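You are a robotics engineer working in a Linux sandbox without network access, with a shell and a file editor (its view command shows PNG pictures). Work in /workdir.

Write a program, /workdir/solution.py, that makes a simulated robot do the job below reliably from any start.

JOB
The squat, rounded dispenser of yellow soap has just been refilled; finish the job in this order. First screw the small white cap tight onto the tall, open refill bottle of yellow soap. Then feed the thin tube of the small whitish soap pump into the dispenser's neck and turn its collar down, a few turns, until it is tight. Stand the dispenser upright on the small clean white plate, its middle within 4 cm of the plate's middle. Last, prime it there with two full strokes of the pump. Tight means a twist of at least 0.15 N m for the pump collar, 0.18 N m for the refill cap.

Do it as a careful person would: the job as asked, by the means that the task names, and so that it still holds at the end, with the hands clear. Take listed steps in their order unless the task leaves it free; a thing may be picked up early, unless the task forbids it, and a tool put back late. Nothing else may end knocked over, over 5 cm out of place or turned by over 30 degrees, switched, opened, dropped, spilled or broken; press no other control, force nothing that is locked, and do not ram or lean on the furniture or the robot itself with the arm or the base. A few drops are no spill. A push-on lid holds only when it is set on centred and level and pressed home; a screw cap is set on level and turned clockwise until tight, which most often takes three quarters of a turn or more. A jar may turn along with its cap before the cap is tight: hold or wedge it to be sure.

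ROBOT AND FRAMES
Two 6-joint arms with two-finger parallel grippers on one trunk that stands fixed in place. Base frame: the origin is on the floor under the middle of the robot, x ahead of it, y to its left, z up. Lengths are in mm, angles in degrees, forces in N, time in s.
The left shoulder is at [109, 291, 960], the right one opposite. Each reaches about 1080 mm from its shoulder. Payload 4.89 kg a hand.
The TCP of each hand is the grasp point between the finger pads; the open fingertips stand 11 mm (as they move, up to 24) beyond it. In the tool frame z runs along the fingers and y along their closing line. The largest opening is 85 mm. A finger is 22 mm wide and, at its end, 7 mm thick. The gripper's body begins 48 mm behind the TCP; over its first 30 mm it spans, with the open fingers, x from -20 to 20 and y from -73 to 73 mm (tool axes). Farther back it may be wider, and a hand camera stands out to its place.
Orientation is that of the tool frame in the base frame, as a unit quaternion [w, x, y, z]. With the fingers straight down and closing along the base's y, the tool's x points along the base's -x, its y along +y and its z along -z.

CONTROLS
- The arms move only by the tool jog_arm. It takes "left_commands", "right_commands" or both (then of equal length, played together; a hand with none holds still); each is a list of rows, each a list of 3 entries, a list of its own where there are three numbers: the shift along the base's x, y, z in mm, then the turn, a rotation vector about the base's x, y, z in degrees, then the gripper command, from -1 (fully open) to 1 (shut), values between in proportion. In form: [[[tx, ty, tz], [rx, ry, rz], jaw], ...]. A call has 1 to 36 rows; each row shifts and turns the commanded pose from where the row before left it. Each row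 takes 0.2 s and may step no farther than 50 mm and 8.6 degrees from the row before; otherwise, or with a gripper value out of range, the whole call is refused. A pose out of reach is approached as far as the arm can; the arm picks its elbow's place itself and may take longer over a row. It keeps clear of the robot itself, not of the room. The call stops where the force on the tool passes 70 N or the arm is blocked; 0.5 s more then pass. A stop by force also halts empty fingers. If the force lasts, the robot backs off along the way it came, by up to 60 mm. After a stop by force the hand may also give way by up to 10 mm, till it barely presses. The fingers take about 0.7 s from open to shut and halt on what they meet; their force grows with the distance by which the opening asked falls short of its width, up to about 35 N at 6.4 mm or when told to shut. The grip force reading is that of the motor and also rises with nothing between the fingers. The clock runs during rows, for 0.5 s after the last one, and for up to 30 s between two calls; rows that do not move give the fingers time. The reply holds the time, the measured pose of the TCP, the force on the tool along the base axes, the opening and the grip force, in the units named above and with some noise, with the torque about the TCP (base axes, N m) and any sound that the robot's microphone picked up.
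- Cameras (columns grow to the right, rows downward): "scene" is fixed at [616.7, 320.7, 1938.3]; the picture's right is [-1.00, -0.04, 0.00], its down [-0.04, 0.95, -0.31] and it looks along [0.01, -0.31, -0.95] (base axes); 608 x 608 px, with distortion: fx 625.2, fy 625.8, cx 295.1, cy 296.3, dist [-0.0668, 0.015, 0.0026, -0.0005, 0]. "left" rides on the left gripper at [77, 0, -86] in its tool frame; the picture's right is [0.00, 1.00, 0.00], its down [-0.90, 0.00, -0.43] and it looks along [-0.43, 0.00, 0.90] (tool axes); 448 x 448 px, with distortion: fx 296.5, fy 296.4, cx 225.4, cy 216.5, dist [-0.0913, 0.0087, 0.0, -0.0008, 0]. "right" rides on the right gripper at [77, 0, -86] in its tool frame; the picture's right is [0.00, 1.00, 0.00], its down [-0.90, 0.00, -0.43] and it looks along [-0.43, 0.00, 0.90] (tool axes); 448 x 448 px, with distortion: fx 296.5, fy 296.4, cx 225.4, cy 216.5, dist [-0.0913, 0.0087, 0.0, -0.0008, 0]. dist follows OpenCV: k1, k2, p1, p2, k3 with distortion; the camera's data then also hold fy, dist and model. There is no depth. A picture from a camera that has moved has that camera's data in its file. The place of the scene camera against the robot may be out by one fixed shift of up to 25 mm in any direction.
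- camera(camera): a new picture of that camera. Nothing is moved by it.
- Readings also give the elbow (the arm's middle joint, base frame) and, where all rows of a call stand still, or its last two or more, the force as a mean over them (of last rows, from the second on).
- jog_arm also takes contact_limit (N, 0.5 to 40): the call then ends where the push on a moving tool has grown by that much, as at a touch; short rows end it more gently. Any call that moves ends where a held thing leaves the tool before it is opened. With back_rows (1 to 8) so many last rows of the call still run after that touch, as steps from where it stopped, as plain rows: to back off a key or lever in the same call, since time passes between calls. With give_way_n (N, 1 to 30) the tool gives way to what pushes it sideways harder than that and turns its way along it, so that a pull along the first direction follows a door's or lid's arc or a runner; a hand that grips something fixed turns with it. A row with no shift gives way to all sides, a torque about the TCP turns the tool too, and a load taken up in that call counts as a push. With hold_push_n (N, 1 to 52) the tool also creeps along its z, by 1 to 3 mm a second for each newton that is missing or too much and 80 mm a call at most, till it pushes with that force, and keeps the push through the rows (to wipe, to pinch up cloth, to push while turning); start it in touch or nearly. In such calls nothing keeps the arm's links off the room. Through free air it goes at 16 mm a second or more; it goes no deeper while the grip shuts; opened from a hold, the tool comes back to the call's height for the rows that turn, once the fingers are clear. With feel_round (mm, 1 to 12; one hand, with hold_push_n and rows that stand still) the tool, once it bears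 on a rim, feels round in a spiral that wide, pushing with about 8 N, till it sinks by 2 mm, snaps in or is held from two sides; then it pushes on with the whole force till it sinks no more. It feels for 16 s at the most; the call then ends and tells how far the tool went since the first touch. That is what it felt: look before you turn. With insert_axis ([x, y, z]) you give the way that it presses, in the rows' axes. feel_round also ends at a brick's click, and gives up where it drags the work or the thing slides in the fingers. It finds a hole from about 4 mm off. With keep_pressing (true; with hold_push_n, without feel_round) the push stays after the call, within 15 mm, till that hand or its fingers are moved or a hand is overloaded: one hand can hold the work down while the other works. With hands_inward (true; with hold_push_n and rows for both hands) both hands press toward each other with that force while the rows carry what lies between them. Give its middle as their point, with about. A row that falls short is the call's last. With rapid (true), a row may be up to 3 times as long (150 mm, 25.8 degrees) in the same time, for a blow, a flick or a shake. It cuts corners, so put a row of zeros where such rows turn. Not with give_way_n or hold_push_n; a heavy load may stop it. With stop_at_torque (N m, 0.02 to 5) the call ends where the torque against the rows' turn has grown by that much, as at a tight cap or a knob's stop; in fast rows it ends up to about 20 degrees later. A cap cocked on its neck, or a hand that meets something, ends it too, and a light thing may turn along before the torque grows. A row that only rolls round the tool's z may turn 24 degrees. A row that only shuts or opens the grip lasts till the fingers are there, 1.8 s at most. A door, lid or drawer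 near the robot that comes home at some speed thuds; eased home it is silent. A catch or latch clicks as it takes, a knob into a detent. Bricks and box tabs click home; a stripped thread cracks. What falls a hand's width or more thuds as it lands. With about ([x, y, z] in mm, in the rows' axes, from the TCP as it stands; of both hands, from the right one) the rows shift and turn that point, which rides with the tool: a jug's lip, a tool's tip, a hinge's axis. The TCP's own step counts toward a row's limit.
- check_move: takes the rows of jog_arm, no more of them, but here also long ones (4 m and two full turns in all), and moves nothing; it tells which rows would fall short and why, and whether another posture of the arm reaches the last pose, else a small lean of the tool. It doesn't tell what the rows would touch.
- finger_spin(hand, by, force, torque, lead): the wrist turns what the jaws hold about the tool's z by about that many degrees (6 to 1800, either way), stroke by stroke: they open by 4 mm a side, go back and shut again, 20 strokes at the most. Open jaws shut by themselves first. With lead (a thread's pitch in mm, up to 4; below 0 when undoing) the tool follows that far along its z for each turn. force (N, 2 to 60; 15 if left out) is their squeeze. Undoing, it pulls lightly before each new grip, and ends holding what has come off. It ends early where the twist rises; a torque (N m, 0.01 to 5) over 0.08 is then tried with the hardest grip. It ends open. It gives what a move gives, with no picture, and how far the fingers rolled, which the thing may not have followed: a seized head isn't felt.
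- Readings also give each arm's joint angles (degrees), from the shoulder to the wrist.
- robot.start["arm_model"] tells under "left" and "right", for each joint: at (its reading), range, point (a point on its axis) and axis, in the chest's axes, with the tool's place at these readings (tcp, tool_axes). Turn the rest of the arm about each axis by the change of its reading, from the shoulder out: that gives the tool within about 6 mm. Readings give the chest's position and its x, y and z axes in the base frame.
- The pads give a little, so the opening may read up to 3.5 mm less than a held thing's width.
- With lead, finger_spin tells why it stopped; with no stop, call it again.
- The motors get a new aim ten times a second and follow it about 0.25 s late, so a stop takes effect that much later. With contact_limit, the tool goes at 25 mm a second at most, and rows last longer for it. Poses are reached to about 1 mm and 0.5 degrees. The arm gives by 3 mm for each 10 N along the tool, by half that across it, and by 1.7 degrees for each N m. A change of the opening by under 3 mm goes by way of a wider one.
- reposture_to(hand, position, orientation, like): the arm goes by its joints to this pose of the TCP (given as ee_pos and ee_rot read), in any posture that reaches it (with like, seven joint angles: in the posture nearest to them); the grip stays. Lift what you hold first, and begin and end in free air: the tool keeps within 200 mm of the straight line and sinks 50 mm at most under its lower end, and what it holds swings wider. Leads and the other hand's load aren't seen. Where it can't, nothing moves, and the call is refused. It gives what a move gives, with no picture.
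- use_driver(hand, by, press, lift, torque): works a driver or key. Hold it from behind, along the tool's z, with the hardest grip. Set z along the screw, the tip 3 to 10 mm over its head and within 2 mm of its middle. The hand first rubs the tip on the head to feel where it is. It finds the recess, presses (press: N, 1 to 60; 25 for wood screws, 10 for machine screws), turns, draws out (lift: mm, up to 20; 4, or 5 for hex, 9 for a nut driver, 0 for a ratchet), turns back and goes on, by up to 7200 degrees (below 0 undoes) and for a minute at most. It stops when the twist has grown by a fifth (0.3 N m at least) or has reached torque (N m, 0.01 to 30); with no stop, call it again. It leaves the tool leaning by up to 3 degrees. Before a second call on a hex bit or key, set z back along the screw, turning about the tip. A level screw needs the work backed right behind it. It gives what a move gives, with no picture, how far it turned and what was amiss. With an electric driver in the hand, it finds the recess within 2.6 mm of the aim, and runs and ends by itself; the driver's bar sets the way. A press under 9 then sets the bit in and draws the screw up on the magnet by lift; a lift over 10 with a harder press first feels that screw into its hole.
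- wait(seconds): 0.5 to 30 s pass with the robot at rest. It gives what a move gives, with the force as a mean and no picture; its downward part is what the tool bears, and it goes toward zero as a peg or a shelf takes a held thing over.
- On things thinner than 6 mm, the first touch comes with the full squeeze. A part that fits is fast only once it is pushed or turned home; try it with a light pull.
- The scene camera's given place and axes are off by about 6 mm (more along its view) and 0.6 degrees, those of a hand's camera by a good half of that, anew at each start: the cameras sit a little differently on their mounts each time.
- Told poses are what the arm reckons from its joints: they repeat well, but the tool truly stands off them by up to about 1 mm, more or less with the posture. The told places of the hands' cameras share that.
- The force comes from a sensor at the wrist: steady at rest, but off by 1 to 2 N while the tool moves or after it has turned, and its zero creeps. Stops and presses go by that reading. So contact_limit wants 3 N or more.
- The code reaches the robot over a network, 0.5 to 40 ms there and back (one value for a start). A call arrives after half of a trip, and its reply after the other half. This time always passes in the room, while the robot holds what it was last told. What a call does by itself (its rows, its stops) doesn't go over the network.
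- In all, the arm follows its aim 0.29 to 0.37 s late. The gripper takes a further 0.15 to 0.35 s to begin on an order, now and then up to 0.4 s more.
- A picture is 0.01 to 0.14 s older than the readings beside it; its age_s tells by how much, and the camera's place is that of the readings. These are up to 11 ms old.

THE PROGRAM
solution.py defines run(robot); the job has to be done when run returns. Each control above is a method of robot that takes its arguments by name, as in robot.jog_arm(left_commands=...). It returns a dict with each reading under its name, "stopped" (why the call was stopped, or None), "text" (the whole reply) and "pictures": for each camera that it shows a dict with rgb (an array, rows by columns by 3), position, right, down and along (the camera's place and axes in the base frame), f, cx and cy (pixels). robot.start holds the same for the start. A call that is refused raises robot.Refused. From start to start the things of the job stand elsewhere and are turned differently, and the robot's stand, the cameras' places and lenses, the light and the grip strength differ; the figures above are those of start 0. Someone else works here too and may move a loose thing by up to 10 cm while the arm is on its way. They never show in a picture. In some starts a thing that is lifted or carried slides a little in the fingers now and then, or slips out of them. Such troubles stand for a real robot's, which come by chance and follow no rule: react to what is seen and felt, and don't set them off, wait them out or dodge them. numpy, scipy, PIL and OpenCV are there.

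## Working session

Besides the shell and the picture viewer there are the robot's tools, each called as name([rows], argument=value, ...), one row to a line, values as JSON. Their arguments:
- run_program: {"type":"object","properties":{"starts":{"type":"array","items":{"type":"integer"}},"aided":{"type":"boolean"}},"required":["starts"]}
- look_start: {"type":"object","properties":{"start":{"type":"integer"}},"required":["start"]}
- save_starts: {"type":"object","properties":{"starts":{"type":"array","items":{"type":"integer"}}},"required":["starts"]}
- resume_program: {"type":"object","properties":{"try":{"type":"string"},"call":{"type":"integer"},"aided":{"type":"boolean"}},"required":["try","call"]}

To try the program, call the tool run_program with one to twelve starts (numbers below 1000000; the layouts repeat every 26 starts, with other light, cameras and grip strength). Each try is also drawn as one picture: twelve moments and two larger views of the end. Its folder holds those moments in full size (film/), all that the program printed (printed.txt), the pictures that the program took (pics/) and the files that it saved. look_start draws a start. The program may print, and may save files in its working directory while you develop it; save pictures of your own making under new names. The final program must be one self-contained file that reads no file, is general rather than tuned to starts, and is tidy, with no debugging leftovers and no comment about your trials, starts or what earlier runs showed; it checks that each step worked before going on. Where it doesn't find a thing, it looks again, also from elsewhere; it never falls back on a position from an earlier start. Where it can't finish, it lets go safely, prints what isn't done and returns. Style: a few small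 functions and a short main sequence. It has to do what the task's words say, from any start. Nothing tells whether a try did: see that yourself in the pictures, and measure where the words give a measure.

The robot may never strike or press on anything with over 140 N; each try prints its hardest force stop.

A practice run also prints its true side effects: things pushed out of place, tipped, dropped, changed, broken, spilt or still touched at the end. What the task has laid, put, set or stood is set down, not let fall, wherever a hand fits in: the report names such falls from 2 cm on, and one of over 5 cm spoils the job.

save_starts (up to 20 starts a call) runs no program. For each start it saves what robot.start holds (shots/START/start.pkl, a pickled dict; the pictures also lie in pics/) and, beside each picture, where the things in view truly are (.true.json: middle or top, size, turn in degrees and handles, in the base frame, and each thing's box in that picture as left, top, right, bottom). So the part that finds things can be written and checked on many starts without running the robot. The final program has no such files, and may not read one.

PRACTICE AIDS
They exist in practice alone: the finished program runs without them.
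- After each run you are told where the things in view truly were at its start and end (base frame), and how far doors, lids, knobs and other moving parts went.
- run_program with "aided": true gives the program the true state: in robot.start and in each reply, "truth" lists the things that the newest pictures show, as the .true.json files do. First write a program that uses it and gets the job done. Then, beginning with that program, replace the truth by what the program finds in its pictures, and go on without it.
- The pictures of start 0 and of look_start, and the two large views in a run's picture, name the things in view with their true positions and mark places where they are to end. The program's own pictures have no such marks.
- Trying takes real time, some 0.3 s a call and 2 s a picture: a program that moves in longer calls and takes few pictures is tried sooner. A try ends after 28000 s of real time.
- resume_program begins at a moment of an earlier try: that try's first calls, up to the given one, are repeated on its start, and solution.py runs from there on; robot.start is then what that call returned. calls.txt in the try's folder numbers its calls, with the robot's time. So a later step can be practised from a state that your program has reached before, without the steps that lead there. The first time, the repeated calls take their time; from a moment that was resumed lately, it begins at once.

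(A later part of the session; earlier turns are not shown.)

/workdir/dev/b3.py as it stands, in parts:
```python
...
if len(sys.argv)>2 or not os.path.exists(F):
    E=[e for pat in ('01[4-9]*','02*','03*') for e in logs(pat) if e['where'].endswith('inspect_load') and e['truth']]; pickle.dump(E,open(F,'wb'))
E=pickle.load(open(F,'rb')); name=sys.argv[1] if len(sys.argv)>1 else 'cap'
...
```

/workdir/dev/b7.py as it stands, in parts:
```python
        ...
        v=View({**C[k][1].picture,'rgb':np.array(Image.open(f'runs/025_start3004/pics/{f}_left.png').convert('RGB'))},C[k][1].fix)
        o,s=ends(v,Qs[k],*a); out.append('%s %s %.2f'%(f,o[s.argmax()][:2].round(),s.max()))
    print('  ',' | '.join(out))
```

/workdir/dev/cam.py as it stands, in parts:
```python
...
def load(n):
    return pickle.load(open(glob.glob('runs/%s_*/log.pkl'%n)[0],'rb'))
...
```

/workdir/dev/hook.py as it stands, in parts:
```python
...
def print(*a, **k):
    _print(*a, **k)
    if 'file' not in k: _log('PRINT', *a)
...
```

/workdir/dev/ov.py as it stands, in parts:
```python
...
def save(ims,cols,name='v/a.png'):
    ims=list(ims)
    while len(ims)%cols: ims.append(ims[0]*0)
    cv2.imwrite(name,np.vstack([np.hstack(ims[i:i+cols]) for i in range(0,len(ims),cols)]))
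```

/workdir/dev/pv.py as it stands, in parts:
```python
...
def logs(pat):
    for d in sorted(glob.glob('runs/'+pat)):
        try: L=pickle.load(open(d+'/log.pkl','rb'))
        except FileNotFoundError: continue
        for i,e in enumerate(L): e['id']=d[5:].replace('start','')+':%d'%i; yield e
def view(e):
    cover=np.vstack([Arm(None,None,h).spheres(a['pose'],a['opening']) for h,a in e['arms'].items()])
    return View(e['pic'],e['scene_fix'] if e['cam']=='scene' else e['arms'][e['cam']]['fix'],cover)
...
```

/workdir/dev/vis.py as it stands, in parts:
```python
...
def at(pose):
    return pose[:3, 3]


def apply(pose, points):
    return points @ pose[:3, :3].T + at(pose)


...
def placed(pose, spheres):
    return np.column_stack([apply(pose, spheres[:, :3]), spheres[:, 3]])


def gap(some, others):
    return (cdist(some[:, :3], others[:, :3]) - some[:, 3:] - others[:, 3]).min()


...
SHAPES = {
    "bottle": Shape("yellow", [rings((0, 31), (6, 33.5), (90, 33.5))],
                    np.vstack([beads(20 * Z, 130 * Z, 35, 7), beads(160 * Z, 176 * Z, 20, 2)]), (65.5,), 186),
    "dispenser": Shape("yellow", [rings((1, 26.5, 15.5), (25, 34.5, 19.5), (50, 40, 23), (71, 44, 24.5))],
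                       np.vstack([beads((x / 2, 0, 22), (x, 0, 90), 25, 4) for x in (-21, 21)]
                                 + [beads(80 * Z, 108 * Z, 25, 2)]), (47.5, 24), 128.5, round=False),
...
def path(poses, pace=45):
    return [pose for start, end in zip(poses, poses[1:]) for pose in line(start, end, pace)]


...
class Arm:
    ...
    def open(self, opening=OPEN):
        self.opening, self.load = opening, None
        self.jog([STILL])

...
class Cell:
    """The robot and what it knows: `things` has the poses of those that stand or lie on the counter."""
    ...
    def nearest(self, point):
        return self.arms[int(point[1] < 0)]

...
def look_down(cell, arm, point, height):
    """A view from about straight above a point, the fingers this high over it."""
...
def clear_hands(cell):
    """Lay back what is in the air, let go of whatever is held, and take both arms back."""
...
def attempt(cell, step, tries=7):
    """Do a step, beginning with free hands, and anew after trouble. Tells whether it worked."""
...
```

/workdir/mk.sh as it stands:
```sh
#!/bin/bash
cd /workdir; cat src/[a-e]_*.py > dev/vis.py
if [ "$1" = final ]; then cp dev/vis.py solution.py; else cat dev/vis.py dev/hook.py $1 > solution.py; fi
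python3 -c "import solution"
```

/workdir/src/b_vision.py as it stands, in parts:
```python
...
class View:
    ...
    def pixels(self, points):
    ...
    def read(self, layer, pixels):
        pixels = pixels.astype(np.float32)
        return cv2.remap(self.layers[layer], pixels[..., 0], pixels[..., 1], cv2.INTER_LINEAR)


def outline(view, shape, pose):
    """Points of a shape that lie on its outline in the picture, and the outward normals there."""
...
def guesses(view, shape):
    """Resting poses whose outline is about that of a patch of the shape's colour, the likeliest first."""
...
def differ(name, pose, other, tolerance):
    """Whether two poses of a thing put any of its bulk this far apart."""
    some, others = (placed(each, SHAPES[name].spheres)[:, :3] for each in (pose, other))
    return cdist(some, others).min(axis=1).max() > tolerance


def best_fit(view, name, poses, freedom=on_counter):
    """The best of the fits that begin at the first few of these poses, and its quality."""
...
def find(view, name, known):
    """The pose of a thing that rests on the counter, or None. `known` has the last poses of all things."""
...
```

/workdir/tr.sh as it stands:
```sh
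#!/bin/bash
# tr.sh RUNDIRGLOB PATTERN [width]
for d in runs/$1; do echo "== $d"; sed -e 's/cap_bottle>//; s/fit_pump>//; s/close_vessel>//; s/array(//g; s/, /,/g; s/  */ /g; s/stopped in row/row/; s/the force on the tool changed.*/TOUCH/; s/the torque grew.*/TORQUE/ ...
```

```bash
cd /workdir && ./tr.sh '028_*3028' 'find cap|confirm|PRINT|PIC| fix' 170 | head -50; python3 dev/pv.py '028_start3028' 'pick_up|right_cap|ready_part' ':4'
```

```text
== runs/028_start3028
 4.8 PIC 0 scene calibrate
 7.7 PIC 1 left calibrate
 9.3 PIC 2 left calibrate
 14.0 PIC 3 left calibrate
 15.7 PIC 4 left calibrate
 18.8 fix [ 3.7 -0.2 5.9] [0.05,0.31,-0.08] 435 res 0.17
 22.8 PIC 5 right calibrate
 24.5 PIC 6 right calibrate
 29.2 PIC 7 right calibrate
 30.9 PIC 8 right calibrate
 34.0 fix [3.4 1.9 1.5] [0.12,0.13,-0.03] 438 res 0.13
 34.0 fix [11.4 18.2 7.7] [-0.58,-0.05,-0.06] 698 res 0.12
 34.0 PIC 9 scene map_counter
 34.0 PIC 10 scene map_counter>search
 34.0 find cap None {'yaw': -90.0,'tilt': 0}
 40.0 PIC 11 right map_counter>search>look_down
 40.0 find cap None {'yaw': -90.0,'tilt': 0}
 42.5 PIC 12 right map_counter>search>look_down
 42.5 find cap ([ 629.1,-300.6, 900. ]),0,'q0.96') err [-0.9 -0.6 0. ] {'yaw': -90.0,'tilt': 0}
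 45.3 PIC 13 scene search
 45.3 find cap None {'yaw': -90.0,'tilt': 0}
 45.3 PIC 14 scene ready_part>search
 45.3 find cap None {'yaw': -90.0,'tilt': 0}
 49.5 PIC 15 right ready_part>search>look_down
 49.5 find cap ([ 629. ,-301.2, 900. ]),0,'q1.00') err [-1. -1.2 0. ] {'yaw': -90.0,'tilt': 0}
 56.4 PIC 16 scene take>watch
 56.4 confirm bottle q0.96 d0.3 15
 56.4 confirm dispenser q0.97 d0.3 15
 56.4 confirm pump q1.00 d0.0 15
 56.4 confirm plate q1.00 d0.0 15
 56.4 confirm funnel q0.94 d0.1 15
 56.4 confirm cap q0.67 d0.4 15
 58.6 PIC 17 left take
 58.6 confirm bottle q1.00 d3.6 12
 66.1 PIC 18 right look_at_mouth>look_down
 69.3 PIC 19 scene set_on>pick_up>take>watch
 69.3 confirm dispenser q0.97 d0.2 15
 69.3 confirm pump q1.00 d0.0 15
 69.3 confirm plate q1.00 d0.0 15
 69.3 confirm funnel q0.94 d0.1 15
 69.3 confirm cap q0.57 d0.2 15
 69.3 PRINT cap_bottle: the cap may have been moved
 80.4 PIC 20 scene search
 80.4 find cap None {'yaw': -90.0,'tilt': 0}
 80.4 PIC 21 scene ready_part>search
 80.4 find cap ([853.9,324.2,916.4]),87,'q0.82') err [223.9 624.2 16.4] {'yaw': -90.0,'tilt': 0}
 85.5 PIC 22 left ready_part>right_cap>look_down
 85.5 find cap None {'yaw': -90.0,'tilt': 0}
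 89.4 PRINT cap_bottle: there is no room to get at the cap
```

View /workdir/v/a.png

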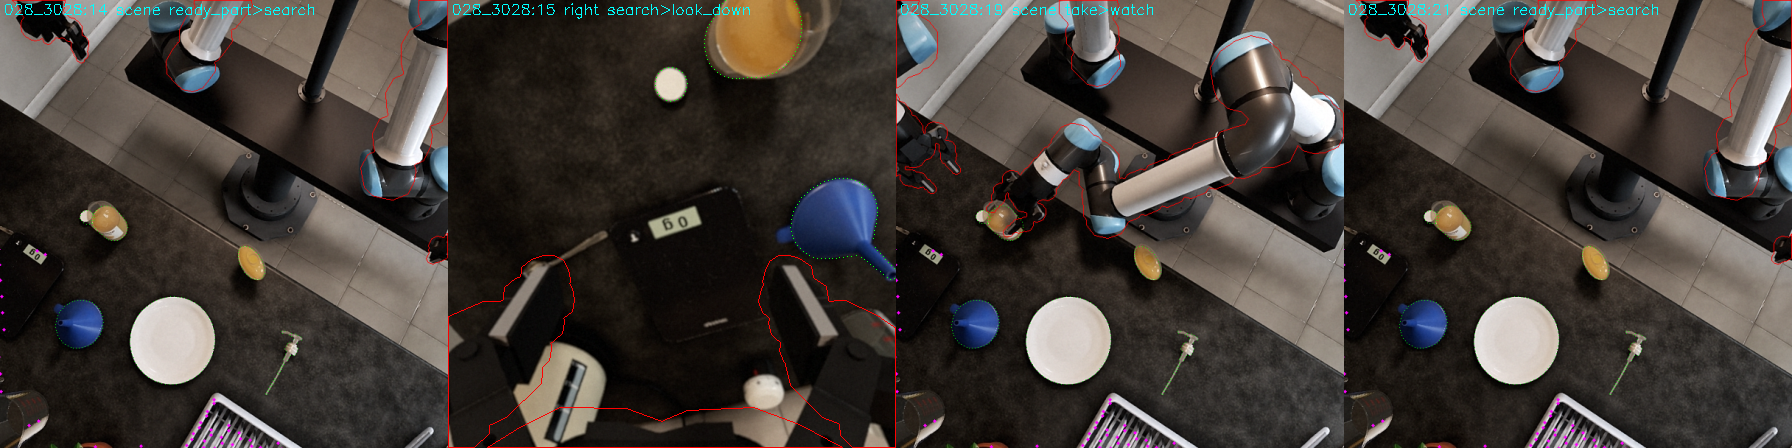

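```bash
cd /workdir && cat > dev/b10.py <<'E'
import sys; sys.path.insert(0,'dev')
from pv import *
from multiprocessing import Pool
def one(d):
    R=[]; L=list(logs(d[5:])); 
    if not L: return R
    good=[e for e in L if 'take' in e['where'] and 'cap' in e['things']]
    if not good: return R
    K=good[0]['things']; n=0
    for e in L:
        if e is good[0]: break
        if e['cam']=='scene' and not e['where'].endswith('search'): continue
        e['scene_fix']=good[0]['scene_fix']
        for h in e['arms']: e['arms'][h]['fix']=good[0]['arms'][h]['fix']
        v=view(e)
        for name in ('cap','pump'):
            shape=SHAPES[name]
            rivals=[placed(p,SHAPES[o].spheres) for o,p in K.items() if o!='plate']
            G=guesses(v,shape)
            free=[g for g in G if all(gap(placed(g,shape.spheres),r)>-15 for r in rivals) and norm(at(g-K[name]))>40]
            p,q=best_fit(v,name,free)
            px=v.pixels(apply(K[name],outline(v,shape,K[name])[0])); vis_=v.read('clear',px[None]).mean() if len(px) else 0
            R.append((e['id'],e['cam']=='scene',name,q,None if p is None else at(p),best_fit(v,name,[K[name]])[1] if vis_>0.95 else np.nan))
    return R
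if __name__=='__main__':
    with Pool(2) as p: R=sum(p.map(one,sorted(glob.glob('runs/02[01378]*'))),[])
    pickle.dump(R,open('dev/b10.pkl','wb'))
    for sc in (True,False):
        for name in ('cap','pump'):
            S=[r for r in R if r[1]==sc and r[2]==name]
            print('scene' if sc else 'hand',name,len(S),'true pct',np.round(np.nanpercentile([r[5] for r in S],(0,2,5,10,20,50)),2).tolist())
            print('   false',[(r[0],round(float(r[3]),2),r[4].round().tolist()) for r in sorted(S,key=lambda r:-r[3])[:7]])
E
time OMP_NUM_THREADS=1 timeout 570 python3 dev/b10.py; ./tr.sh '028_*3026' 'cap err|find cap|PRINT|in hand' 190 | sed 's/Mz.*j7 [-0-9.]*//' | head -40
```

```text
scene cap 180 true pct [0.63, 0.68, 0.81, 0.94, 0.97, 1.0]
   false [('027_3014:11', 0.93, [820.0, -336.0, 916.0]), ('027_3014:12', 0.93, [820.0, -336.0, 916.0]), ('023_2010:10', 0.91, [853.0, 344.0, 916.0]), ('023_2010:12', 0.91, [853.0, 344.0, 916.0]), ('027_2010:10', 0.91, [853.0, 344.0, 916.0]), ('027_2010:12', 0.91, [853.0, 344.0, 916.0]), ('023_2011:10', 0.9, [869.0, -289.0, 916.0])]
scene pump 180 true pct [0.99, 0.99, 1.0, 1.0, 1.0, 1.0]
   false [('023_2004:10', 0.75, [1013.0, 406.0, 914.0]), ('023_2004:11', 0.75, [1013.0, 406.0, 914.0]), ('023_2004:12', 0.74, [1012.0, 406.0, 914.0]), ('028_3023:11', 0.72, [1007.0, 521.0, 914.0]), ('020_19:10', 0.72, [944.0, 342.0, 914.0]), ('020_19:11', 0.72, [944.0, 342.0, 914.0]), ('020_21:12', 0.71, [1007.0, 409.0, 914.0])]
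hand cap 489 true pct [0.22, 0.35, 0.47, 0.83, 0.95, 1.0]
   false [('028_3026:6', 0.98, [584.0, -90.0, 916.0]), ('020_10:6', 0.96, [582.0, -93.0, 916.0]), ('021_1027:5', 0.95, [984.0, -687.0, 916.0]), ('020_17:3', 0.94, [531.0, -396.0, 916.0]), ('021_1029:5', 0.9, [1060.0, -619.0, 916.0]), ('027_3016:2', 0.89, [584.0, 67.0, 916.0]), ('028_3026:2', 0.89, [584.0, 63.0, 916.0])]
hand pump 489 true pct [0.46, 0.75, 0.83, 0.9, 0.96, 0.99]
   false [('020_20:2', 0.8, [1114.0, 462.0, 914.0]), ('023_2010:2', 0.79, [965.0, 494.0, 914.0]), ('021_1027:7', 0.78, [949.0, 349.0, 914.0]), ('021_1035:2', 0.78, [972.0, 507.0, 914.0]), ('028_3022:1', 0.78, [988.0, 538.0, 914.0]), ('020_10:2', 0.76, [1047.0, 489.0, 914.0]), ('023_2011:2', 0.76, [1093.0, 504.0, 914.0])]
== runs/028_start3026
 33.4 find cap ([ 730.4,-250.6, 900. ]),0,'q1.00') err [ 0.4 -0.6 0. ] {'yaw': -90.0,'tilt': 0}
 33.4 find cap ([ 730.5,-250.6, 900. ]),0,'q1.00') err [ 0.5 -0.6 0. ] {'yaw': -90.0,'tilt': 0}
 33.4 find cap ([ 730.5,-250.6, 900. ]),0,'q1.00') err [ 0.5 -0.6 0. ] {'yaw': -90.0,'tilt': 0}
 65.5 r set_on>pick_up>move 6 [731.0,-249.8,1006.5] F [0.3,0.5,-0.1]  cap err [-50.5 -6.7 80.7] [-40.0,180] 
 65.5 PRINT cap_bottle: the cap has slipped
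 66.2 PRINT cap_bottle: the right arm: row 1 (right hand): the held thing left the tool; the commanded pose is now the measured one
 76.8 find cap ([ 782.3,-243.9, 918. ]),0,'q0.95') err [ 0.3 -0.9 18. ] {'yaw': -40.0,'tilt': 180}
 76.8 find cap ([ 782.3,-243.6, 918. ]),0,'q0.95') err [ 0.3 -0.6 18. ] {'yaw': -40.0,'tilt': 180}
 81.2 find cap ([ 782.8,-242.7, 918. ]),0,'q1.00') err [ 0.8 0.3 18. ] {'yaw': -40.0,'tilt': 180}
 97.5 r ready_part>right_cap>transfer>pick_up>move 6 [712.0,-242.6,983.5] F [-0.2,0.8,2.4]  cap err [ 0.7 -0.6 17.7] [-41.0,179] 
 101.4 r ready_part>right_cap>transfer>lay_down>travel>move 16 [737.0,-263.4,979.6] F [0.6,1.2,-1.2]  cap err [ 4.1 -7.8 22.9] [-151.0,89] 
 107.7 r ready_part>right_cap>transfer>lay_down>lower>move 28 [737.2,-262.8,930.7] F [0.8,-0.5,0.2]  cap err [ 4.3 -8.2 23. ] [-151.0,90] 
 114.5 find cap ([ 726.1,-260.1, 915.7]),118,'q1.00') err [ 5.1 -9.1 19.7] {'yaw': -151.0,'tilt': 90}
 118.0 find cap ([ 726.8,-259.1, 915.7]),119,'q1.00') err [ 5.8 -8.1 19.7] {'yaw': -151.0,'tilt': 90}
 132.8 r ready_part>right_cap>transfer>pick_up>move 6 [688.1,-187.4,986.2] F [-1.2,0.5,4.8]  cap err [ 4.8 -10.2 19.9] [-152.0,90] 
 136.3 r ready_part>right_cap>transfer>lay_down>travel>move 14 [738.2,-261.8,977.9] F [0.2,0.1,0.3]  cap err [-2.9 4.4 -6.1] [134.0,2] 
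 142.6 r ready_part>right_cap>transfer>lay_down>lower>move 28 [737.9,-261.8,928.3] F [0.7,-0.4,-0.1]  cap err [-2.1 4.4 -5.7] [134.0,2] 
 149.7 find cap ([ 736.2,-259.3, 900.4]),119,'q1.00') err [ 0.2 -0.3 0.4] {'yaw': 134.0,'tilt': 0}
 176.8 r set_on>pick_up>move 7 [736.4,-259.1,1006.6] F [-0.6,-1.1,0.9]  cap err [0.9 0. 0.1] [135.0,0] 
 178.9 r set_on>inspect_load>travel>move 7 [702.0,-90.0,1132.6] F [-0.4,-2.0,0.7]  cap err [1.3 0.2 0.1] [150.0,0] 
 178.9 in hand q1.00 ([ 0.9, 0.5,-1.6]),[0.,0.,0.]))
 181.1 r set_on>seat_part>move 7 [742.5,-9.7,1134.4] F [-0.5,-1.6,0.7]  cap err [ 2.9 0.9 -2.7] [150.0,0] 
 183.8 r set_on>seat_part>feel_in>move 11 [742.0,-9.8,1099.4] F [1.1,0.6,1.0]  cap err [ 2.6 0.8 -2.7] [150.0,0] row 11 (right hand): TOUCH
 198.0 r screw>roll 16 [742.8,-8.9,1101.4] F [-3.1,1.6,3.0]  cap err [-0.2 0. 27.7] [-29.0,0] 
 210.0 r screw>roll 16 [742.5,-9.7,1100.4] F [-2.2,1.0,4.3]  cap err [ 0.5 -0.6 28.7] [150.0,0] 
 221.2 r screw>roll 16 [742.5,-9.3,1098.7] F [1.5,0.6,0.8]  cap err [ 1.4 0.7 27.4] [63.0,0] row 10 (right hand): TORQUE
 225.2 r screw>snug 3 [742.6,-9.2,1098.8] F [0.8,-0.2,-0.4]  cap err [ 0.6 -0.2 28.7] [61.0,0] 
 226.5 r screw>snug 3 [742.5,-9.2,1098.8] F [0.7,0.1,0.1]  cap err [ 0.5 -0.2 28.7] [60.0,0] 
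 227.8 r screw>snug 3 [742.5,-9.2,1098.8] F [0.6,-0.3,-0.4]  cap err [ 0.5 -0.2 28.7] [58.0,0] 
 294.6 in hand q0.84 ([-0.2,-2. , 0. ]),[ 1.4,-1. ,-0. ]))
 296.1 in hand q0.82 ([-0.7,-2.3, 0. ]),[ 1.4,-1. ,-0. ]))
real	7m28.886s
user	13m43.294s
sys	0m5.225s
```

```bash
cd /workdir && python3 - <<'E'
import sys; sys.path.insert(0,'dev')
from pv import *
from PIL import Image
R=pickle.load(open('dev/b10.pkl','rb'))
S=sorted([r for r in R if r[2]=='cap' and r[3]>=0.8],key=lambda r:-r[3]); print(len(S),sum(r[1] for r in S),[round(r[4][2]) for r in S])
seen=set(); ims=[]; keep=[]
for r in S:
    key=(r[0].split(':')[0],r[1],tuple((r[4]/30).round()))
    if key in seen: continue
    seen.add(key)
    run,i=r[0].split(':'); L=list(logs(run.replace('_','_start'))); e=L[int(i)]; g=[e for e in L if 'take' in e['where']][0]
    e['scene_fix']=g['scene_fix']
    for h in e['arms']: e['arms'][h]['fix']=g['arms'][h]['fix']
    keep.append((e,g['things'],g['edge'],r))
    v=view(e); c=v.pixels(r[4]); w=int(140*v.lens[0,0]/norm(r[4]-at(v.pose)))
    im=cv2.resize(cv2.getRectSubPix(np.array(e['pic']['rgb']),(w,w),tuple(c)),(200,200),interpolation=cv2.INTER_CUBIC)
    cv2.putText(im,'%s %s %.2f'%(r[0],e['cam'][0],r[3]),(3,12),0,.4,(0,255,255),1); cv2.putText(im,'%d'%(r[4][0]-g['edge']),(3,190),0,.4,(0,255,255),1); cv2.circle(im,(100,100),1,(255,0,0),-1); ims.append(im)
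pickle.dump(keep,open('dev/falsecaps.pkl','wb'))
ims=ims[:40]; ims+=[ims[0]*0]*(-len(ims)%8)
Image.fromarray(np.vstack([np.hstack(ims[i:i+8]) for i in range(0,len(ims),8)])).save('v/a.png')
E
```

```text
56 22 [916, 916, 916, 916, 916, 916, 916, 916, 916, 916, 916, 916, 916, 916, 916, 916, 916, 916, 916, 916, 916, 916, 916, 916, 916, 916, 916, 916, 916, 916, 916, 916, 916, 916, 916, 916, 916, 916, 916, 916, 916, 916, 916, 916, 916, 916, 916, 916, 916, 916, 916, 916, 916, 916, 916, 916]
```

View /workdir/v/a.png

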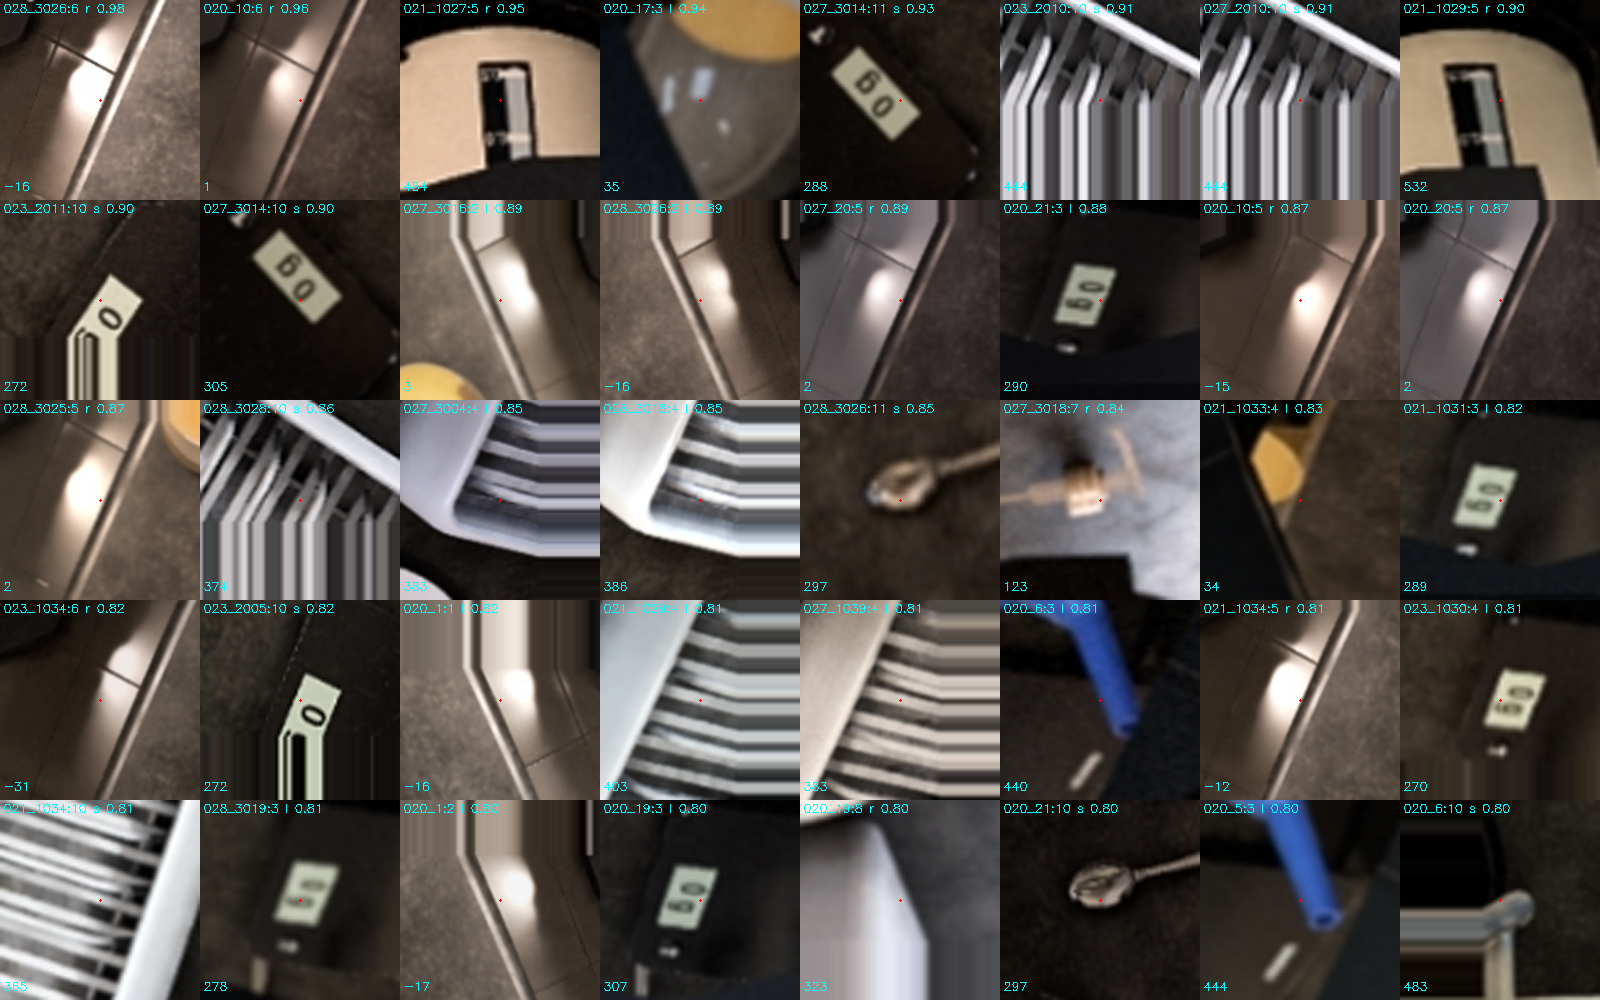

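```bash
cd /workdir && cat > dev/x4.py <<'E'

def _run(robot):
    cell = Cell(robot); attempt(cell, calibrate); attempt(cell, map_counter)
    c = at(cell.things['cap'])
    for d in [(150, -50, 0), (170, -10, 0), (130, -190, 0), (170, -250, 0), (240, 630, 0), (250, 720, 0), (-140, 150, 0), (-140, 330, 0)]:
        with suppress(Trouble):
            look_down(cell, cell.nearest(c + d), c + d + 16 * Z, 200)
    clear_hands(cell)
E
./mk.sh dev/x4.py
```

```text
(no output)
```

run_program(starts=[3014,2010,2011,3026,21,3028], aided=true)

```text
start 3014: the program ran to its end; ended at 67 s after 41 calls; force stops 0; side effects: none; picture: runs/029_start3014/film.png
truly, at the start (base frame, mm): soap refill bottle middle [636.0, -135.0, 993.0], turned 60.0 degrees; soap dispenser middle [614.0, 206.0, 965.0], turned 146.0 degrees; side plate top [877.0, 63.0, 906.0], turned -15.0 degrees; soap pump middle [653.0, 301.0, 912.0], slid to -0.0 (shut 0.0, open 11.0); pump collar middle [735.0, 308.0, 914.0], turned -89.0 degrees; dishwasher program dial middle [548.0, 292.0, 777.0], turned to 0.0 degrees (shut 0.0, open 240.0)
truly, at the end (base frame, mm): soap refill bottle middle [636.0, -135.0, 993.0], turned 60.0 degrees; soap dispenser middle [614.0, 206.0, 965.0], turned 146.0 degrees; side plate top [877.0, 63.0, 906.0], turned -15.0 degrees; soap pump middle [653.0, 301.0, 912.0], slid to -0.0 (shut 0.0, open 11.0); refill cap middle [680.0, -300.0, 909.0], turned -90.0 degrees
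truly, parts that move: soap pump slides from 0 (shut) to 11 (open) mm: -0 at the start, -0 to -0 on the way, -0 at the end; dishwasher program dial turns from 0 (shut) to 240 (open) degrees: 0 at the start, 0 to 0 on the way, 0 at the end; dishwasher power button slides from 0 (shut) to 2 (open) mm: -0 at the start, -0 to -0 on the way, -0 at the end; dishwasher start button slides from 0 (shut) to 2 (open) mm: -0 at the start, -0 to -0 on the way, -0 at the end; kitchen scale tare button slides from 0 (shut) to 2 (open) mm: -0 at the start, -0 to -0 on the way, -0 at the end; dial turns from 0 (shut) to 355 (open) degrees: 0 at the start, 0 to 0 on the way, 0 at the end; kettle switch turns from 0 (shut) to 14 (open) degrees: 0 at the start, 0 to 0 on the way, 0 at the end
sim time 67.2

start 2010: the program ran to its end; ended at 66 s after 41 calls; force stops 0; side effects: none; picture: runs/029_start2010/film.png
truly, at the start (base frame, mm): soap refill bottle middle [563.0, 65.0, 993.0], turned -133.0 degrees; soap dispenser middle [632.0, -95.0, 965.0], turned 107.0 degrees; side plate top [840.0, 30.0, 906.0], turned -90.0 degrees; soap pump middle [603.0, 301.0, 912.0], slid to -0.0 (shut 0.0, open 11.0); pump collar middle [685.0, 308.0, 914.0], turned -89.0 degrees
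truly, at the end (base frame, mm): soap refill bottle middle [563.0, 65.0, 993.0], turned -133.0 degrees; soap dispenser middle [632.0, -95.0, 965.0], turned 107.0 degrees; side plate top [840.0, 30.0, 906.0], turned -90.0 degrees; soap pump middle [603.0, 301.0, 912.0], slid to -0.0 (shut 0.0, open 11.0); refill cap middle [630.0, -300.0, 909.0], turned -90.0 degrees; pump collar middle [685.0, 308.0, 914.0], turned -89.0 degrees
truly, parts that move: soap pump slides from 0 (shut) to 11 (open) mm: -0 at the start, -0 to -0 on the way, -0 at the end; dishwasher program dial turns from 0 (shut) to 240 (open) degrees: 0 at the start, 0 to 0 on the way, 0 at the end; dishwasher power button slides from 0 (shut) to 2 (open) mm: -0 at the start, -0 to -0 on the way, -0 at the end; kitchen scale tare button slides from 0 (shut) to 2 (open) mm: -0 at the start, -0 to -0 on the way, -0 at the end; top right drawer unit drawer slides from 0 (shut) to 575 (open) mm: 0 at the start, 0 to 0 on the way, 0 at the end; kettle switch turns from 0 (shut) to 14 (open) degrees: 0 at the start, 0 to 0 on the way, 0 at the end; kettle lid turns from 0 (shut) to 82 (open) degrees: -0 at the start, -0 to -0 on the way, -0 at the end; dial turns from 0 (shut) to 355 (open) degrees: 0 at the start, 0 to 0 on the way, 0 at the end
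sim time 65.6

start 2011: the program ran to its end; ended at 65 s after 41 calls; force stops 0; side effects: none; picture: runs/029_start2011/film.png
truly, at the start (base frame, mm): soap refill bottle middle [623.0, -108.0, 993.0], turned 179.0 degrees; soap dispenser middle [621.0, 295.0, 965.0], turned -92.0 degrees; side plate top [905.0, 109.0, 906.0], turned 91.0 degrees; soap pump middle [703.0, 351.0, 912.0], slid to -0.0 (shut 0.0, open 11.0)
truly, at the end (base frame, mm): soap refill bottle middle [623.0, -108.0, 993.0], turned 179.0 degrees; soap dispenser middle [621.0, 295.0, 965.0], turned -92.0 degrees; side plate top [905.0, 109.0, 906.0], turned 91.0 degrees; soap pump middle [703.0, 351.0, 912.0], slid to -0.0 (shut 0.0, open 11.0)
truly, parts that move: soap pump slides from 0 (shut) to 11 (open) mm: -0 at the start, -0 to -0 on the way, -0 at the end; dishwasher program dial turns from 0 (shut) to 240 (open) degrees: 0 at the start, 0 to 0 on the way, 0 at the end; dishwasher power button slides from 0 (shut) to 2 (open) mm: -0 at the start, -0 to -0 on the way, -0 at the end; dishwasher start button slides from 0 (shut) to 2 (open) mm: -0 at the start, -0 to -0 on the way, -0 at the end; kitchen scale tare button slides from 0 (shut) to 2 (open) mm: -0 at the start, -0 to -0 on the way, -0 at the end; kettle switch turns from 0 (shut) to 14 (open) degrees: 0 at the start, 0 to 0 on the way, 0 at the end; dial turns from 0 (shut) to 355 (open) degrees: 0 at the start, 0 to 0 on the way, 0 at the end; kettle lid turns from 0 (shut) to 82 (open) degrees: -0 at the start, -0 to -0 on the way, -0 at the end
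sim time 65.0

start 3026: the program ran to its end; ended at 64 s after 41 calls; force stops 0; side effects: none; picture: runs/029_start3026/film.png
truly, at the start (base frame, mm): soap refill bottle middle [740.0, -12.0, 993.0], turned -135.0 degrees; soap dispenser middle [754.0, 269.0, 965.0], turned 71.0 degrees; side plate top [940.0, 80.0, 906.0], turned -90.0 degrees; soap pump middle [703.0, 351.0, 912.0], slid to -0.0 (shut 0.0, open 11.0); pump collar middle [785.0, 358.0, 914.0], turned -89.0 degrees
truly, at the end (base frame, mm): soap refill bottle middle [740.0, -12.0, 993.0], turned -135.0 degrees; soap dispenser middle [754.0, 269.0, 965.0], turned 71.0 degrees; side plate top [940.0, 80.0, 906.0], turned -90.0 degrees; soap pump middle [703.0, 351.0, 912.0], slid to -0.0 (shut 0.0, open 11.0)
truly, parts that move: soap pump slides from 0 (shut) to 11 (open) mm: -0 at the start, -0 to -0 on the way, -0 at the end; dishwasher program dial turns from 0 (shut) to 240 (open) degrees: 0 at the start, 0 to 0 on the way, 0 at the end; dishwasher power button slides from 0 (shut) to 2 (open) mm: -0 at the start, -0 to -0 on the way, -0 at the end; dishwasher start button slides from 0 (shut) to 2 (open) mm: -0 at the start, -0 to -0 on the way, -0 at the end; kitchen scale tare button slides from 0 (shut) to 2 (open) mm: -0 at the start, -0 to -0 on the way, -0 at the end; kettle switch turns from 0 (shut) to 14 (open) degrees: 0 at the start, 0 to 0 on the way, 0 at the end; kettle lid turns from 0 (shut) to 82 (open) degrees: -0 at the start, -0 to -0 on the way, -0 at the end; dial turns from 0 (shut) to 355 (open) degrees: 0 at the start, 0 to 0 on the way, 0 at the end
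sim time 64.0

start 21: the program ran to its end; ended at 66 s after 41 calls; force stops 0; side effects: none; picture: runs/029_start21/film.png
truly, at the start (base frame, mm): soap refill bottle middle [553.0, -239.0, 993.0], turned -73.0 degrees; soap dispenser middle [575.0, 91.0, 965.0], turned -43.0 degrees; side plate top [790.0, 48.0, 906.0], turned -65.0 degrees; soap pump middle [603.0, 301.0, 912.0], slid to -0.0 (shut 0.0, open 11.0)
truly, at the end (base frame, mm): soap refill bottle middle [553.0, -239.0, 993.0], turned -73.0 degrees; soap dispenser middle [575.0, 91.0, 965.0], turned -43.0 degrees; side plate top [790.0, 48.0, 906.0], turned -65.0 degrees; soap pump middle [603.0, 301.0, 912.0], slid to -0.0 (shut 0.0, open 11.0); refill cap middle [630.0, -300.0, 909.0], turned -90.0 degrees; pump collar middle [685.0, 308.0, 914.0], turned -89.0 degrees
truly, parts that move: soap pump slides from 0 (shut) to 11 (open) mm: -0 at the start, -0 to -0 on the way, -0 at the end; dishwasher program dial turns from 0 (shut) to 240 (open) degrees: 0 at the start, 0 to 0 on the way, 0 at the end; dishwasher power button slides from 0 (shut) to 2 (open) mm: -0 at the start, -0 to -0 on the way, -0 at the end; kitchen scale tare button slides from 0 (shut) to 2 (open) mm: -0 at the start, -0 to -0 on the way, -0 at the end; top right drawer unit drawer slides from 0 (shut) to 575 (open) mm: 0 at the start, 0 to 0 on the way, 0 at the end; kettle switch turns from 0 (shut) to 14 (open) degrees: 0 at the start, 0 to 0 on the way, 0 at the end; kettle lid turns from 0 (shut) to 82 (open) degrees: -0 at the start, -0 to -0 on the way, -0 at the end
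sim time 66.4

start 3028: the program ran to its end; ended at 73 s after 46 calls; force stops 0; side effects: none; picture: runs/029_start3028/film.png
truly, at the start (base frame, mm): soap refill bottle middle [615.0, -222.0, 993.0], turned 111.0 degrees; soap dispenser middle [516.0, 122.0, 965.0], turned 62.0 degrees; side plate top [762.0, 58.0, 906.0], turned -14.0 degrees; soap pump middle [603.0, 301.0, 912.0], slid to -0.0 (shut 0.0, open 11.0); pump collar middle [685.0, 308.0, 914.0], turned -89.0 degrees
truly, at the end (base frame, mm): soap refill bottle middle [615.0, -222.0, 993.0], turned 111.0 degrees; soap dispenser middle [516.0, 122.0, 965.0], turned 62.0 degrees; side plate top [762.0, 58.0, 906.0], turned -14.0 degrees; soap pump middle [603.0, 301.0, 912.0], slid to -0.0 (shut 0.0, open 11.0); refill cap middle [630.0, -300.0, 909.0], turned -90.0 degrees; pump collar middle [685.0, 308.0, 914.0], turned -89.0 degrees
truly, parts that move: soap pump slides from 0 (shut) to 11 (open) mm: -0 at the start, -0 to -0 on the way, -0 at the end; dishwasher program dial turns from 0 (shut) to 240 (open) degrees: 0 at the start, 0 to 0 on the way, 0 at the end; dishwasher power button slides from 0 (shut) to 2 (open) mm: -0 at the start, -0 to -0 on the way, -0 at the end; kitchen scale tare button slides from 0 (shut) to 2 (open) mm: -0 at the start, -0 to -0 on the way, -0 at the end; top right drawer unit drawer slides from 0 (shut) to 575 (open) mm: 0 at the start, 0 to 0 on the way, 0 at the end; kettle switch turns from 0 (shut) to 14 (open) degrees: 0 at the start, 0 to 0 on the way, 0 at the end; dial turns from 0 (shut) to 355 (open) degrees: 0 at the start, 0 to 0 on the way, 0 at the end
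sim time 72.8
```

```bash
cd /workdir && ./mk.sh && cat > dev/b11.py <<'E'
import sys; sys.path.insert(0,'dev')
from pv import *
from PIL import Image
shape=SHAPES['cap']; F=[]; T=[]
def feats(v,p):
    pts,nm=outline(v,shape,p); px=v.pixels(apply(p,pts)); c=px.mean(axis=0)
    ins=v.read('white',np.array([c+(px-c)*k for k in (0.15,.4,.65)])); out=v.read('white',(px+5*nm)[None]); 
    return round(float(v.read('clear',px[None]).mean()),2), round(float(np.percentile(ins,5)/np.median(ins)),2), round(float(np.percentile(ins,5)/max(np.median(out),.01)),2)
for e in logs('029*'):
    if not e['where'].endswith('look_down') or 'search' in e['where']: continue
    v=view(e); K=e['things']; rivals=[placed(p,SHAPES[o].spheres) for o,p in K.items() if o!='plate']
    free=[g for g in guesses(v,shape) if all(gap(placed(g,shape.spheres),r)>-15 for r in rivals) and norm(at(g-K['cap']))>40]
    p,q=best_fit(v,'cap',free)
    if q>0.6: F.append((round(float(q),2),e['id'],feats(v,p),v,p))
for pat in ('01[4-9]*','02*'):
  for e in logs(pat):
    if 'right_cap>look_down' in e['where'] and not e['id'].startswith('028_3028'):
        v=view(e); p=find(v,'cap',e['things'])
        if p is None: print('none',e['id']); continue
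        T.append((round(float(best_fit(v,'cap',[p])[1]),2),e['id'],feats(v,p),v,p)); print(T[-1][:3],round(p[2,2]),round(e['things']['cap'][2,2]),differ('cap',p,e['things']['cap'],6))
F.sort(key=lambda r:-r[0]); print([f[:3] for f in F[:14]])
ims=[]
for q,i,f,v,p in F[:16]+T[:16]:
    c=v.pixels(at(p)); w=int(120*v.lens[0,0]/norm(at(p)-at(v.pose)))
    im=cv2.resize(cv2.getRectSubPix(np.array(v.picture['rgb']),(w,w),tuple(c)),(160,160),interpolation=cv2.INTER_CUBIC); cv2.putText(im,'%s %.2f'%(i,q),(3,12),0,.4,(0,255,255),1); ims.append(im)
ims+=[ims[0]*0]*(-len(ims)%8)
Image.fromarray(np.vstack([np.hstack(ims[i:i+8]) for i in range(0,len(ims),8)])).save('v/a.png')
E
OMP_NUM_THREADS=1 python3 dev/b11.py
```

```text
(1.0, '019_7:21', (1.0, 0.19, 0.06)) -1 -1 False
(1.0, '019_7:25', (1.0, 0.9, 7.62)) 0 0 False
(1.0, '024_7:28', (1.0, 0.11, 0.05)) -1 -1 False
(1.0, '024_7:32', (1.0, 0.91, 7.84)) 0 0 False
(1.0, '028_3026:20', (1.0, 0.16, 0.05)) -1 -1 False
(1.0, '028_3026:24', (1.0, 1.0, 3.25)) 0 0 False
[(0.97, '029_2011:14', (0.5, 0.0, 0.0)), (0.97, '029_3026:14', (0.54, 0.0, 0.0)), (0.81, '029_3014:11', (0.71, 0.59, 3.48)), (0.78, '029_2010:18', (0.46, 0.97, 8.81)), (0.78, '029_2011:13', (1.0, 0.77, 2.13)), (0.77, '029_3028:13', (0.66, 0.56, 3.12)), (0.72, '029_3014:15', (1.0, 0.46, 0.96)), (0.71, '029_2010:12', (1.0, 0.23, 0.23)), (0.71, '029_3026:12', (0.74, 0.03, 0.03)), (0.68, '029_21:15', (1.0, 0.57, 0.64)), (0.67, '029_3014:16', (1.0, 0.71, 0.8)), (0.67, '029_3028:18', (1.0, 0.78, 0.85)), (0.66, '029_21:11', (1.0, 0.59, 3.21)), (0.66, '029_21:16', (1.0, 0.39, 0.38))]
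```

View /workdir/v/a.png

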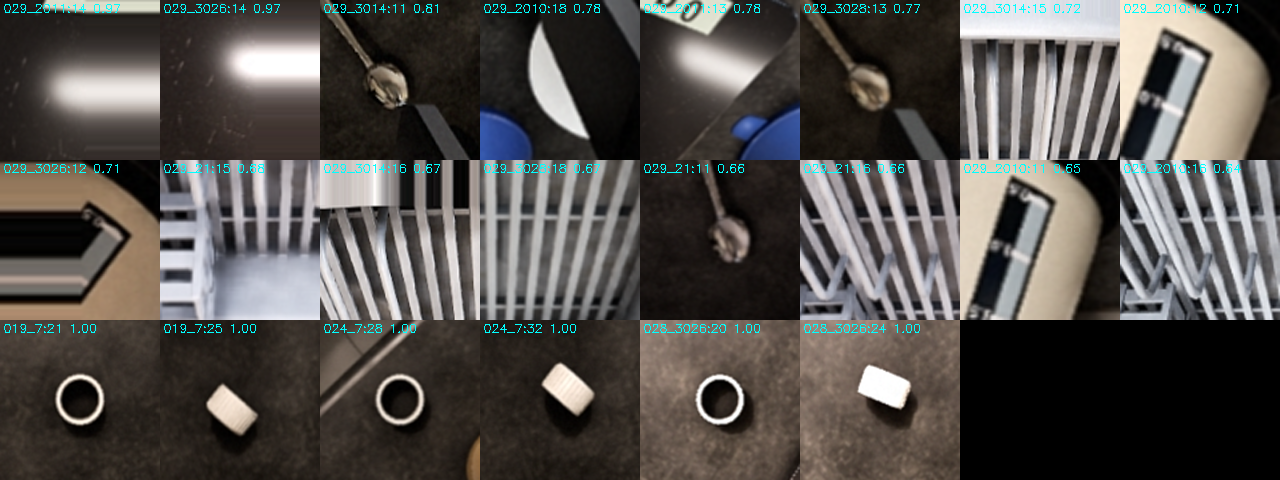

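```bash
cd /workdir && python3 - <<'E'
import sys; sys.path.insert(0,'dev')
from pv import *
for pat in ('029_start2011','029_start3028','029_start21'):
    e=list(logs(pat))[-1]; c=at(e['things']['cap']); print(pat,'edge',e['edge'],c)
    for k,t in e['truth'].items(): print('   ',k,t.get('centre',t.get('top')),t.get('size'),t.get('foot_top_z'))
E
```

```text
029_start2011 edge 596 [ 728.6 -253.   900. ]
    soap refill bottle [623.0, -108.0, 993.0] [67.0, 66.0, 186.0] [900.0, 1086.0]
    soap dispenser [621.0, 295.0, 965.0] [91.0, 48.0, 131.0] [900.0, 1031.0]
    side plate [905.0, 109.0, 910.0] [200.0, 197.0, 20.0] [900.0, 920.0]
    soap pump [703.0, 351.0, 912.0] None None
    pump collar [785.0, 358.0, 914.0] [29.0, 29.0, 128.0] [894.0, 934.0]
    dishwasher program dial [598.0, 342.0, 777.0] None None
    dishwasher power button [607.0, 402.0, 771.0] None None
    dishwasher start button [607.0, 62.0, 771.0] None None
    funnel [955.0, -115.0, 962.0] [135.0, 115.0, 125.0] [900.0, 1025.0]
    refill cap [730.0, -250.0, 909.0] [33.0, 33.0, 18.0] [900.0, 918.0]
    kitchen scale tare button [879.0, -355.0, 919.0] None None
    kitchen scale [965.0, -300.0, 909.0] [170.0, 220.0, 18.0] [900.0, 918.0]
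    teaspoon [880.0, -460.0, 907.0] [140.0, 29.0, 14.0] [900.0, 914.0]
    measuring jug [1180.0, -100.0, 972.0] [173.0, 120.0, 145.0] [900.0, 1045.0]
    kettle switch [964.0, -535.0, 938.0] None None
    kettle [1045.0, -594.0, 1014.0] [219.0, 156.0, 196.0] [916.0, 1112.0]
    dial [1210.0, -265.0, 948.0] None None
    kitchen timer [1210.0, -265.0, 917.0] [62.0, 62.0, 34.0] [900.0, 934.0]
    kettle base [1069.0, -574.0, 911.0] [179.0, 179.0, 23.0] [900.0, 923.0]
    kettle base plug [1288.0, -430.0, 1060.0] [36.0, 40.0, 43.0] [1040.0, 1080.0]
    kettle base cord [1202.0, -491.0, 924.0] None None
    kettle lid [1066.0, -576.0, 1115.0] None None
    dish drainer [1048.0, 423.0, 950.0] [340.0, 290.0, 100.0] [900.0, 1000.0]
    dish brush [839.0, 675.0, 922.0] [277.0, 79.0, 56.0] [876.0, 969.0]
    patterned tumbler [1003.0, 659.0, 946.0] [83.0, 83.0, 93.0] [900.0, 993.0]
    beer bottle [926.0, 724.0, 1004.0] [59.0, 59.0, 207.0] [900.0, 1107.0]
    tall glass [1160.0, 728.0, 964.0] [86.0, 86.0, 129.0] [900.0, 1029.0]
    pressure sprayer bottle [1241.0, 639.0, 993.0] [101.0, 101.0, 186.0] [900.0, 1086.0]
    table fork [800.0, 762.0, 907.0] [203.0, 27.0, 14.0] [900.0, 914.0]
029_start3028 edge 480 [ 629.2 -300.7  900. ]
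    soap refill bottle [615.0, -222.0, 993.0] [67.0, 66.0, 186.0] [900.0, 1086.0]
    soap dispenser [516.0, 122.0, 965.0] [91.0, 48.0, 131.0] [900.0, 1031.0]
    side plate [762.0, 58.0, 910.0] [200.0, 197.0, 20.0] [900.0, 920.0]
    soap pump [603.0, 301.0, 912.0] None None
    pump collar [685.0, 308.0, 914.0] [29.0, 29.0, 128.0] [894.0, 934.0]
    refill cap [630.0, -300.0, 909.0] [33.0, 33.0, 18.0] [900.0, 918.0]
    dish drainer [948.0, 373.0, 950.0] [340.0, 290.0, 100.0] [900.0, 1000.0]
    dishwasher program dial [498.0, 292.0, 777.0] None None
    dish brush [739.0, 625.0, 922.0] [277.0, 79.0, 56.0] [876.0, 969.0]
    dishwasher power button [507.0, 352.0, 771.0] None None
    funnel [855.0, -165.0, 962.0] [135.0, 115.0, 125.0] [900.0, 1025.0]
    kitchen scale tare button [779.0, -405.0, 919.0] None None
    kitchen scale [865.0, -350.0, 909.0] [170.0, 220.0, 18.0] [900.0, 918.0]
    teaspoon [780.0, -510.0, 907.0] [140.0, 29.0, 14.0] [900.0, 914.0]
    top right drawer unit drawer [770.0, -405.0, 768.0] None None
    kettle switch [864.0, -585.0, 938.0] None None
    kettle [945.0, -644.0, 1014.0] [219.0, 156.0, 196.0] [916.0, 1112.0]
    kettle base [969.0, -624.0, 911.0] [179.0, 179.0, 23.0] [900.0, 923.0]
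    dial [1110.0, -315.0, 948.0] None None
    kitchen timer [1110.0, -315.0, 917.0] [62.0, 62.0, 34.0] [900.0, 934.0]
    measuring jug [1080.0, -150.0, 972.0] [173.0, 120.0, 145.0] [900.0, 1045.0]
    pot of basil [1075.0, 65.0, 1025.0] [160.0, 160.0, 250.0] [900.0, 1150.0]
    patterned tumbler [903.0, 609.0, 946.0] [83.0, 83.0, 93.0] [900.0, 993.0]
    pressure sprayer bottle [1141.0, 589.0, 993.0] [101.0, 101.0, 186.0] [900.0, 1086.0]
    tall glass [1060.0, 678.0, 964.0] [86.0, 86.0, 129.0] [900.0, 1029.0]
    table fork [700.0, 712.0, 907.0] [203.0, 27.0, 14.0] [900.0, 914.0]
029_start21 edge 500 [ 631.  -299.5  900. ]
    soap refill bottle [553.0, -239.0, 993.0] [67.0, 66.0, 186.0] [900.0, 1086.0]
    soap dispenser [575.0, 91.0, 965.0] [91.0, 48.0, 131.0] [900.0, 1031.0]
    side plate [790.0, 48.0, 910.0] [200.0, 197.0, 20.0] [900.0, 920.0]
    soap pump [603.0, 301.0, 912.0] None None
    pump collar [685.0, 308.0, 914.0] [29.0, 29.0, 128.0] [894.0, 934.0]
    refill cap [630.0, -300.0, 909.0] [33.0, 33.0, 18.0] [900.0, 918.0]
    dish drainer [948.0, 373.0, 950.0] [340.0, 290.0, 100.0] [900.0, 1000.0]
    dishwasher program dial [498.0, 292.0, 777.0] None None
    dish brush [739.0, 625.0, 922.0] [277.0, 79.0, 56.0] [876.0, 969.0]
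    dishwasher power button [507.0, 352.0, 771.0] None None
    funnel [855.0, -165.0, 962.0] [135.0, 115.0, 125.0] [900.0, 1025.0]
    kitchen scale tare button [779.0, -405.0, 919.0] None None
    kitchen scale [865.0, -350.0, 909.0] [170.0, 220.0, 18.0] [900.0, 918.0]
    teaspoon [780.0, -510.0, 907.0] [140.0, 29.0, 14.0] [900.0, 914.0]
    top right drawer unit drawer [770.0, -405.0, 768.0] None None
    kettle switch [864.0, -585.0, 938.0] None None
    kettle [945.0, -644.0, 1014.0] [219.0, 156.0, 196.0] [916.0, 1112.0]
    kettle base [969.0, -624.0, 911.0] [179.0, 179.0, 23.0] [900.0, 923.0]
    kitchen timer [1110.0, -315.0, 917.0] [62.0, 62.0, 34.0] [900.0, 934.0]
    measuring jug [1080.0, -150.0, 972.0] [173.0, 120.0, 145.0] [900.0, 1045.0]
    kettle base cord [1102.0, -541.0, 924.0] None None
    kettle lid [966.0, -626.0, 1115.0] None None
    pot of basil [1075.0, 65.0, 1025.0] [160.0, 160.0, 250.0] [900.0, 1150.0]
    pressure sprayer bottle [1141.0, 589.0, 993.0] [101.0, 101.0, 186.0] [900.0, 1086.0]
    tall glass [1060.0, 678.0, 964.0] [86.0, 86.0, 129.0] [900.0, 1029.0]
    patterned tumbler [903.0, 609.0, 946.0] [83.0, 83.0, 93.0] [900.0, 993.0]
```

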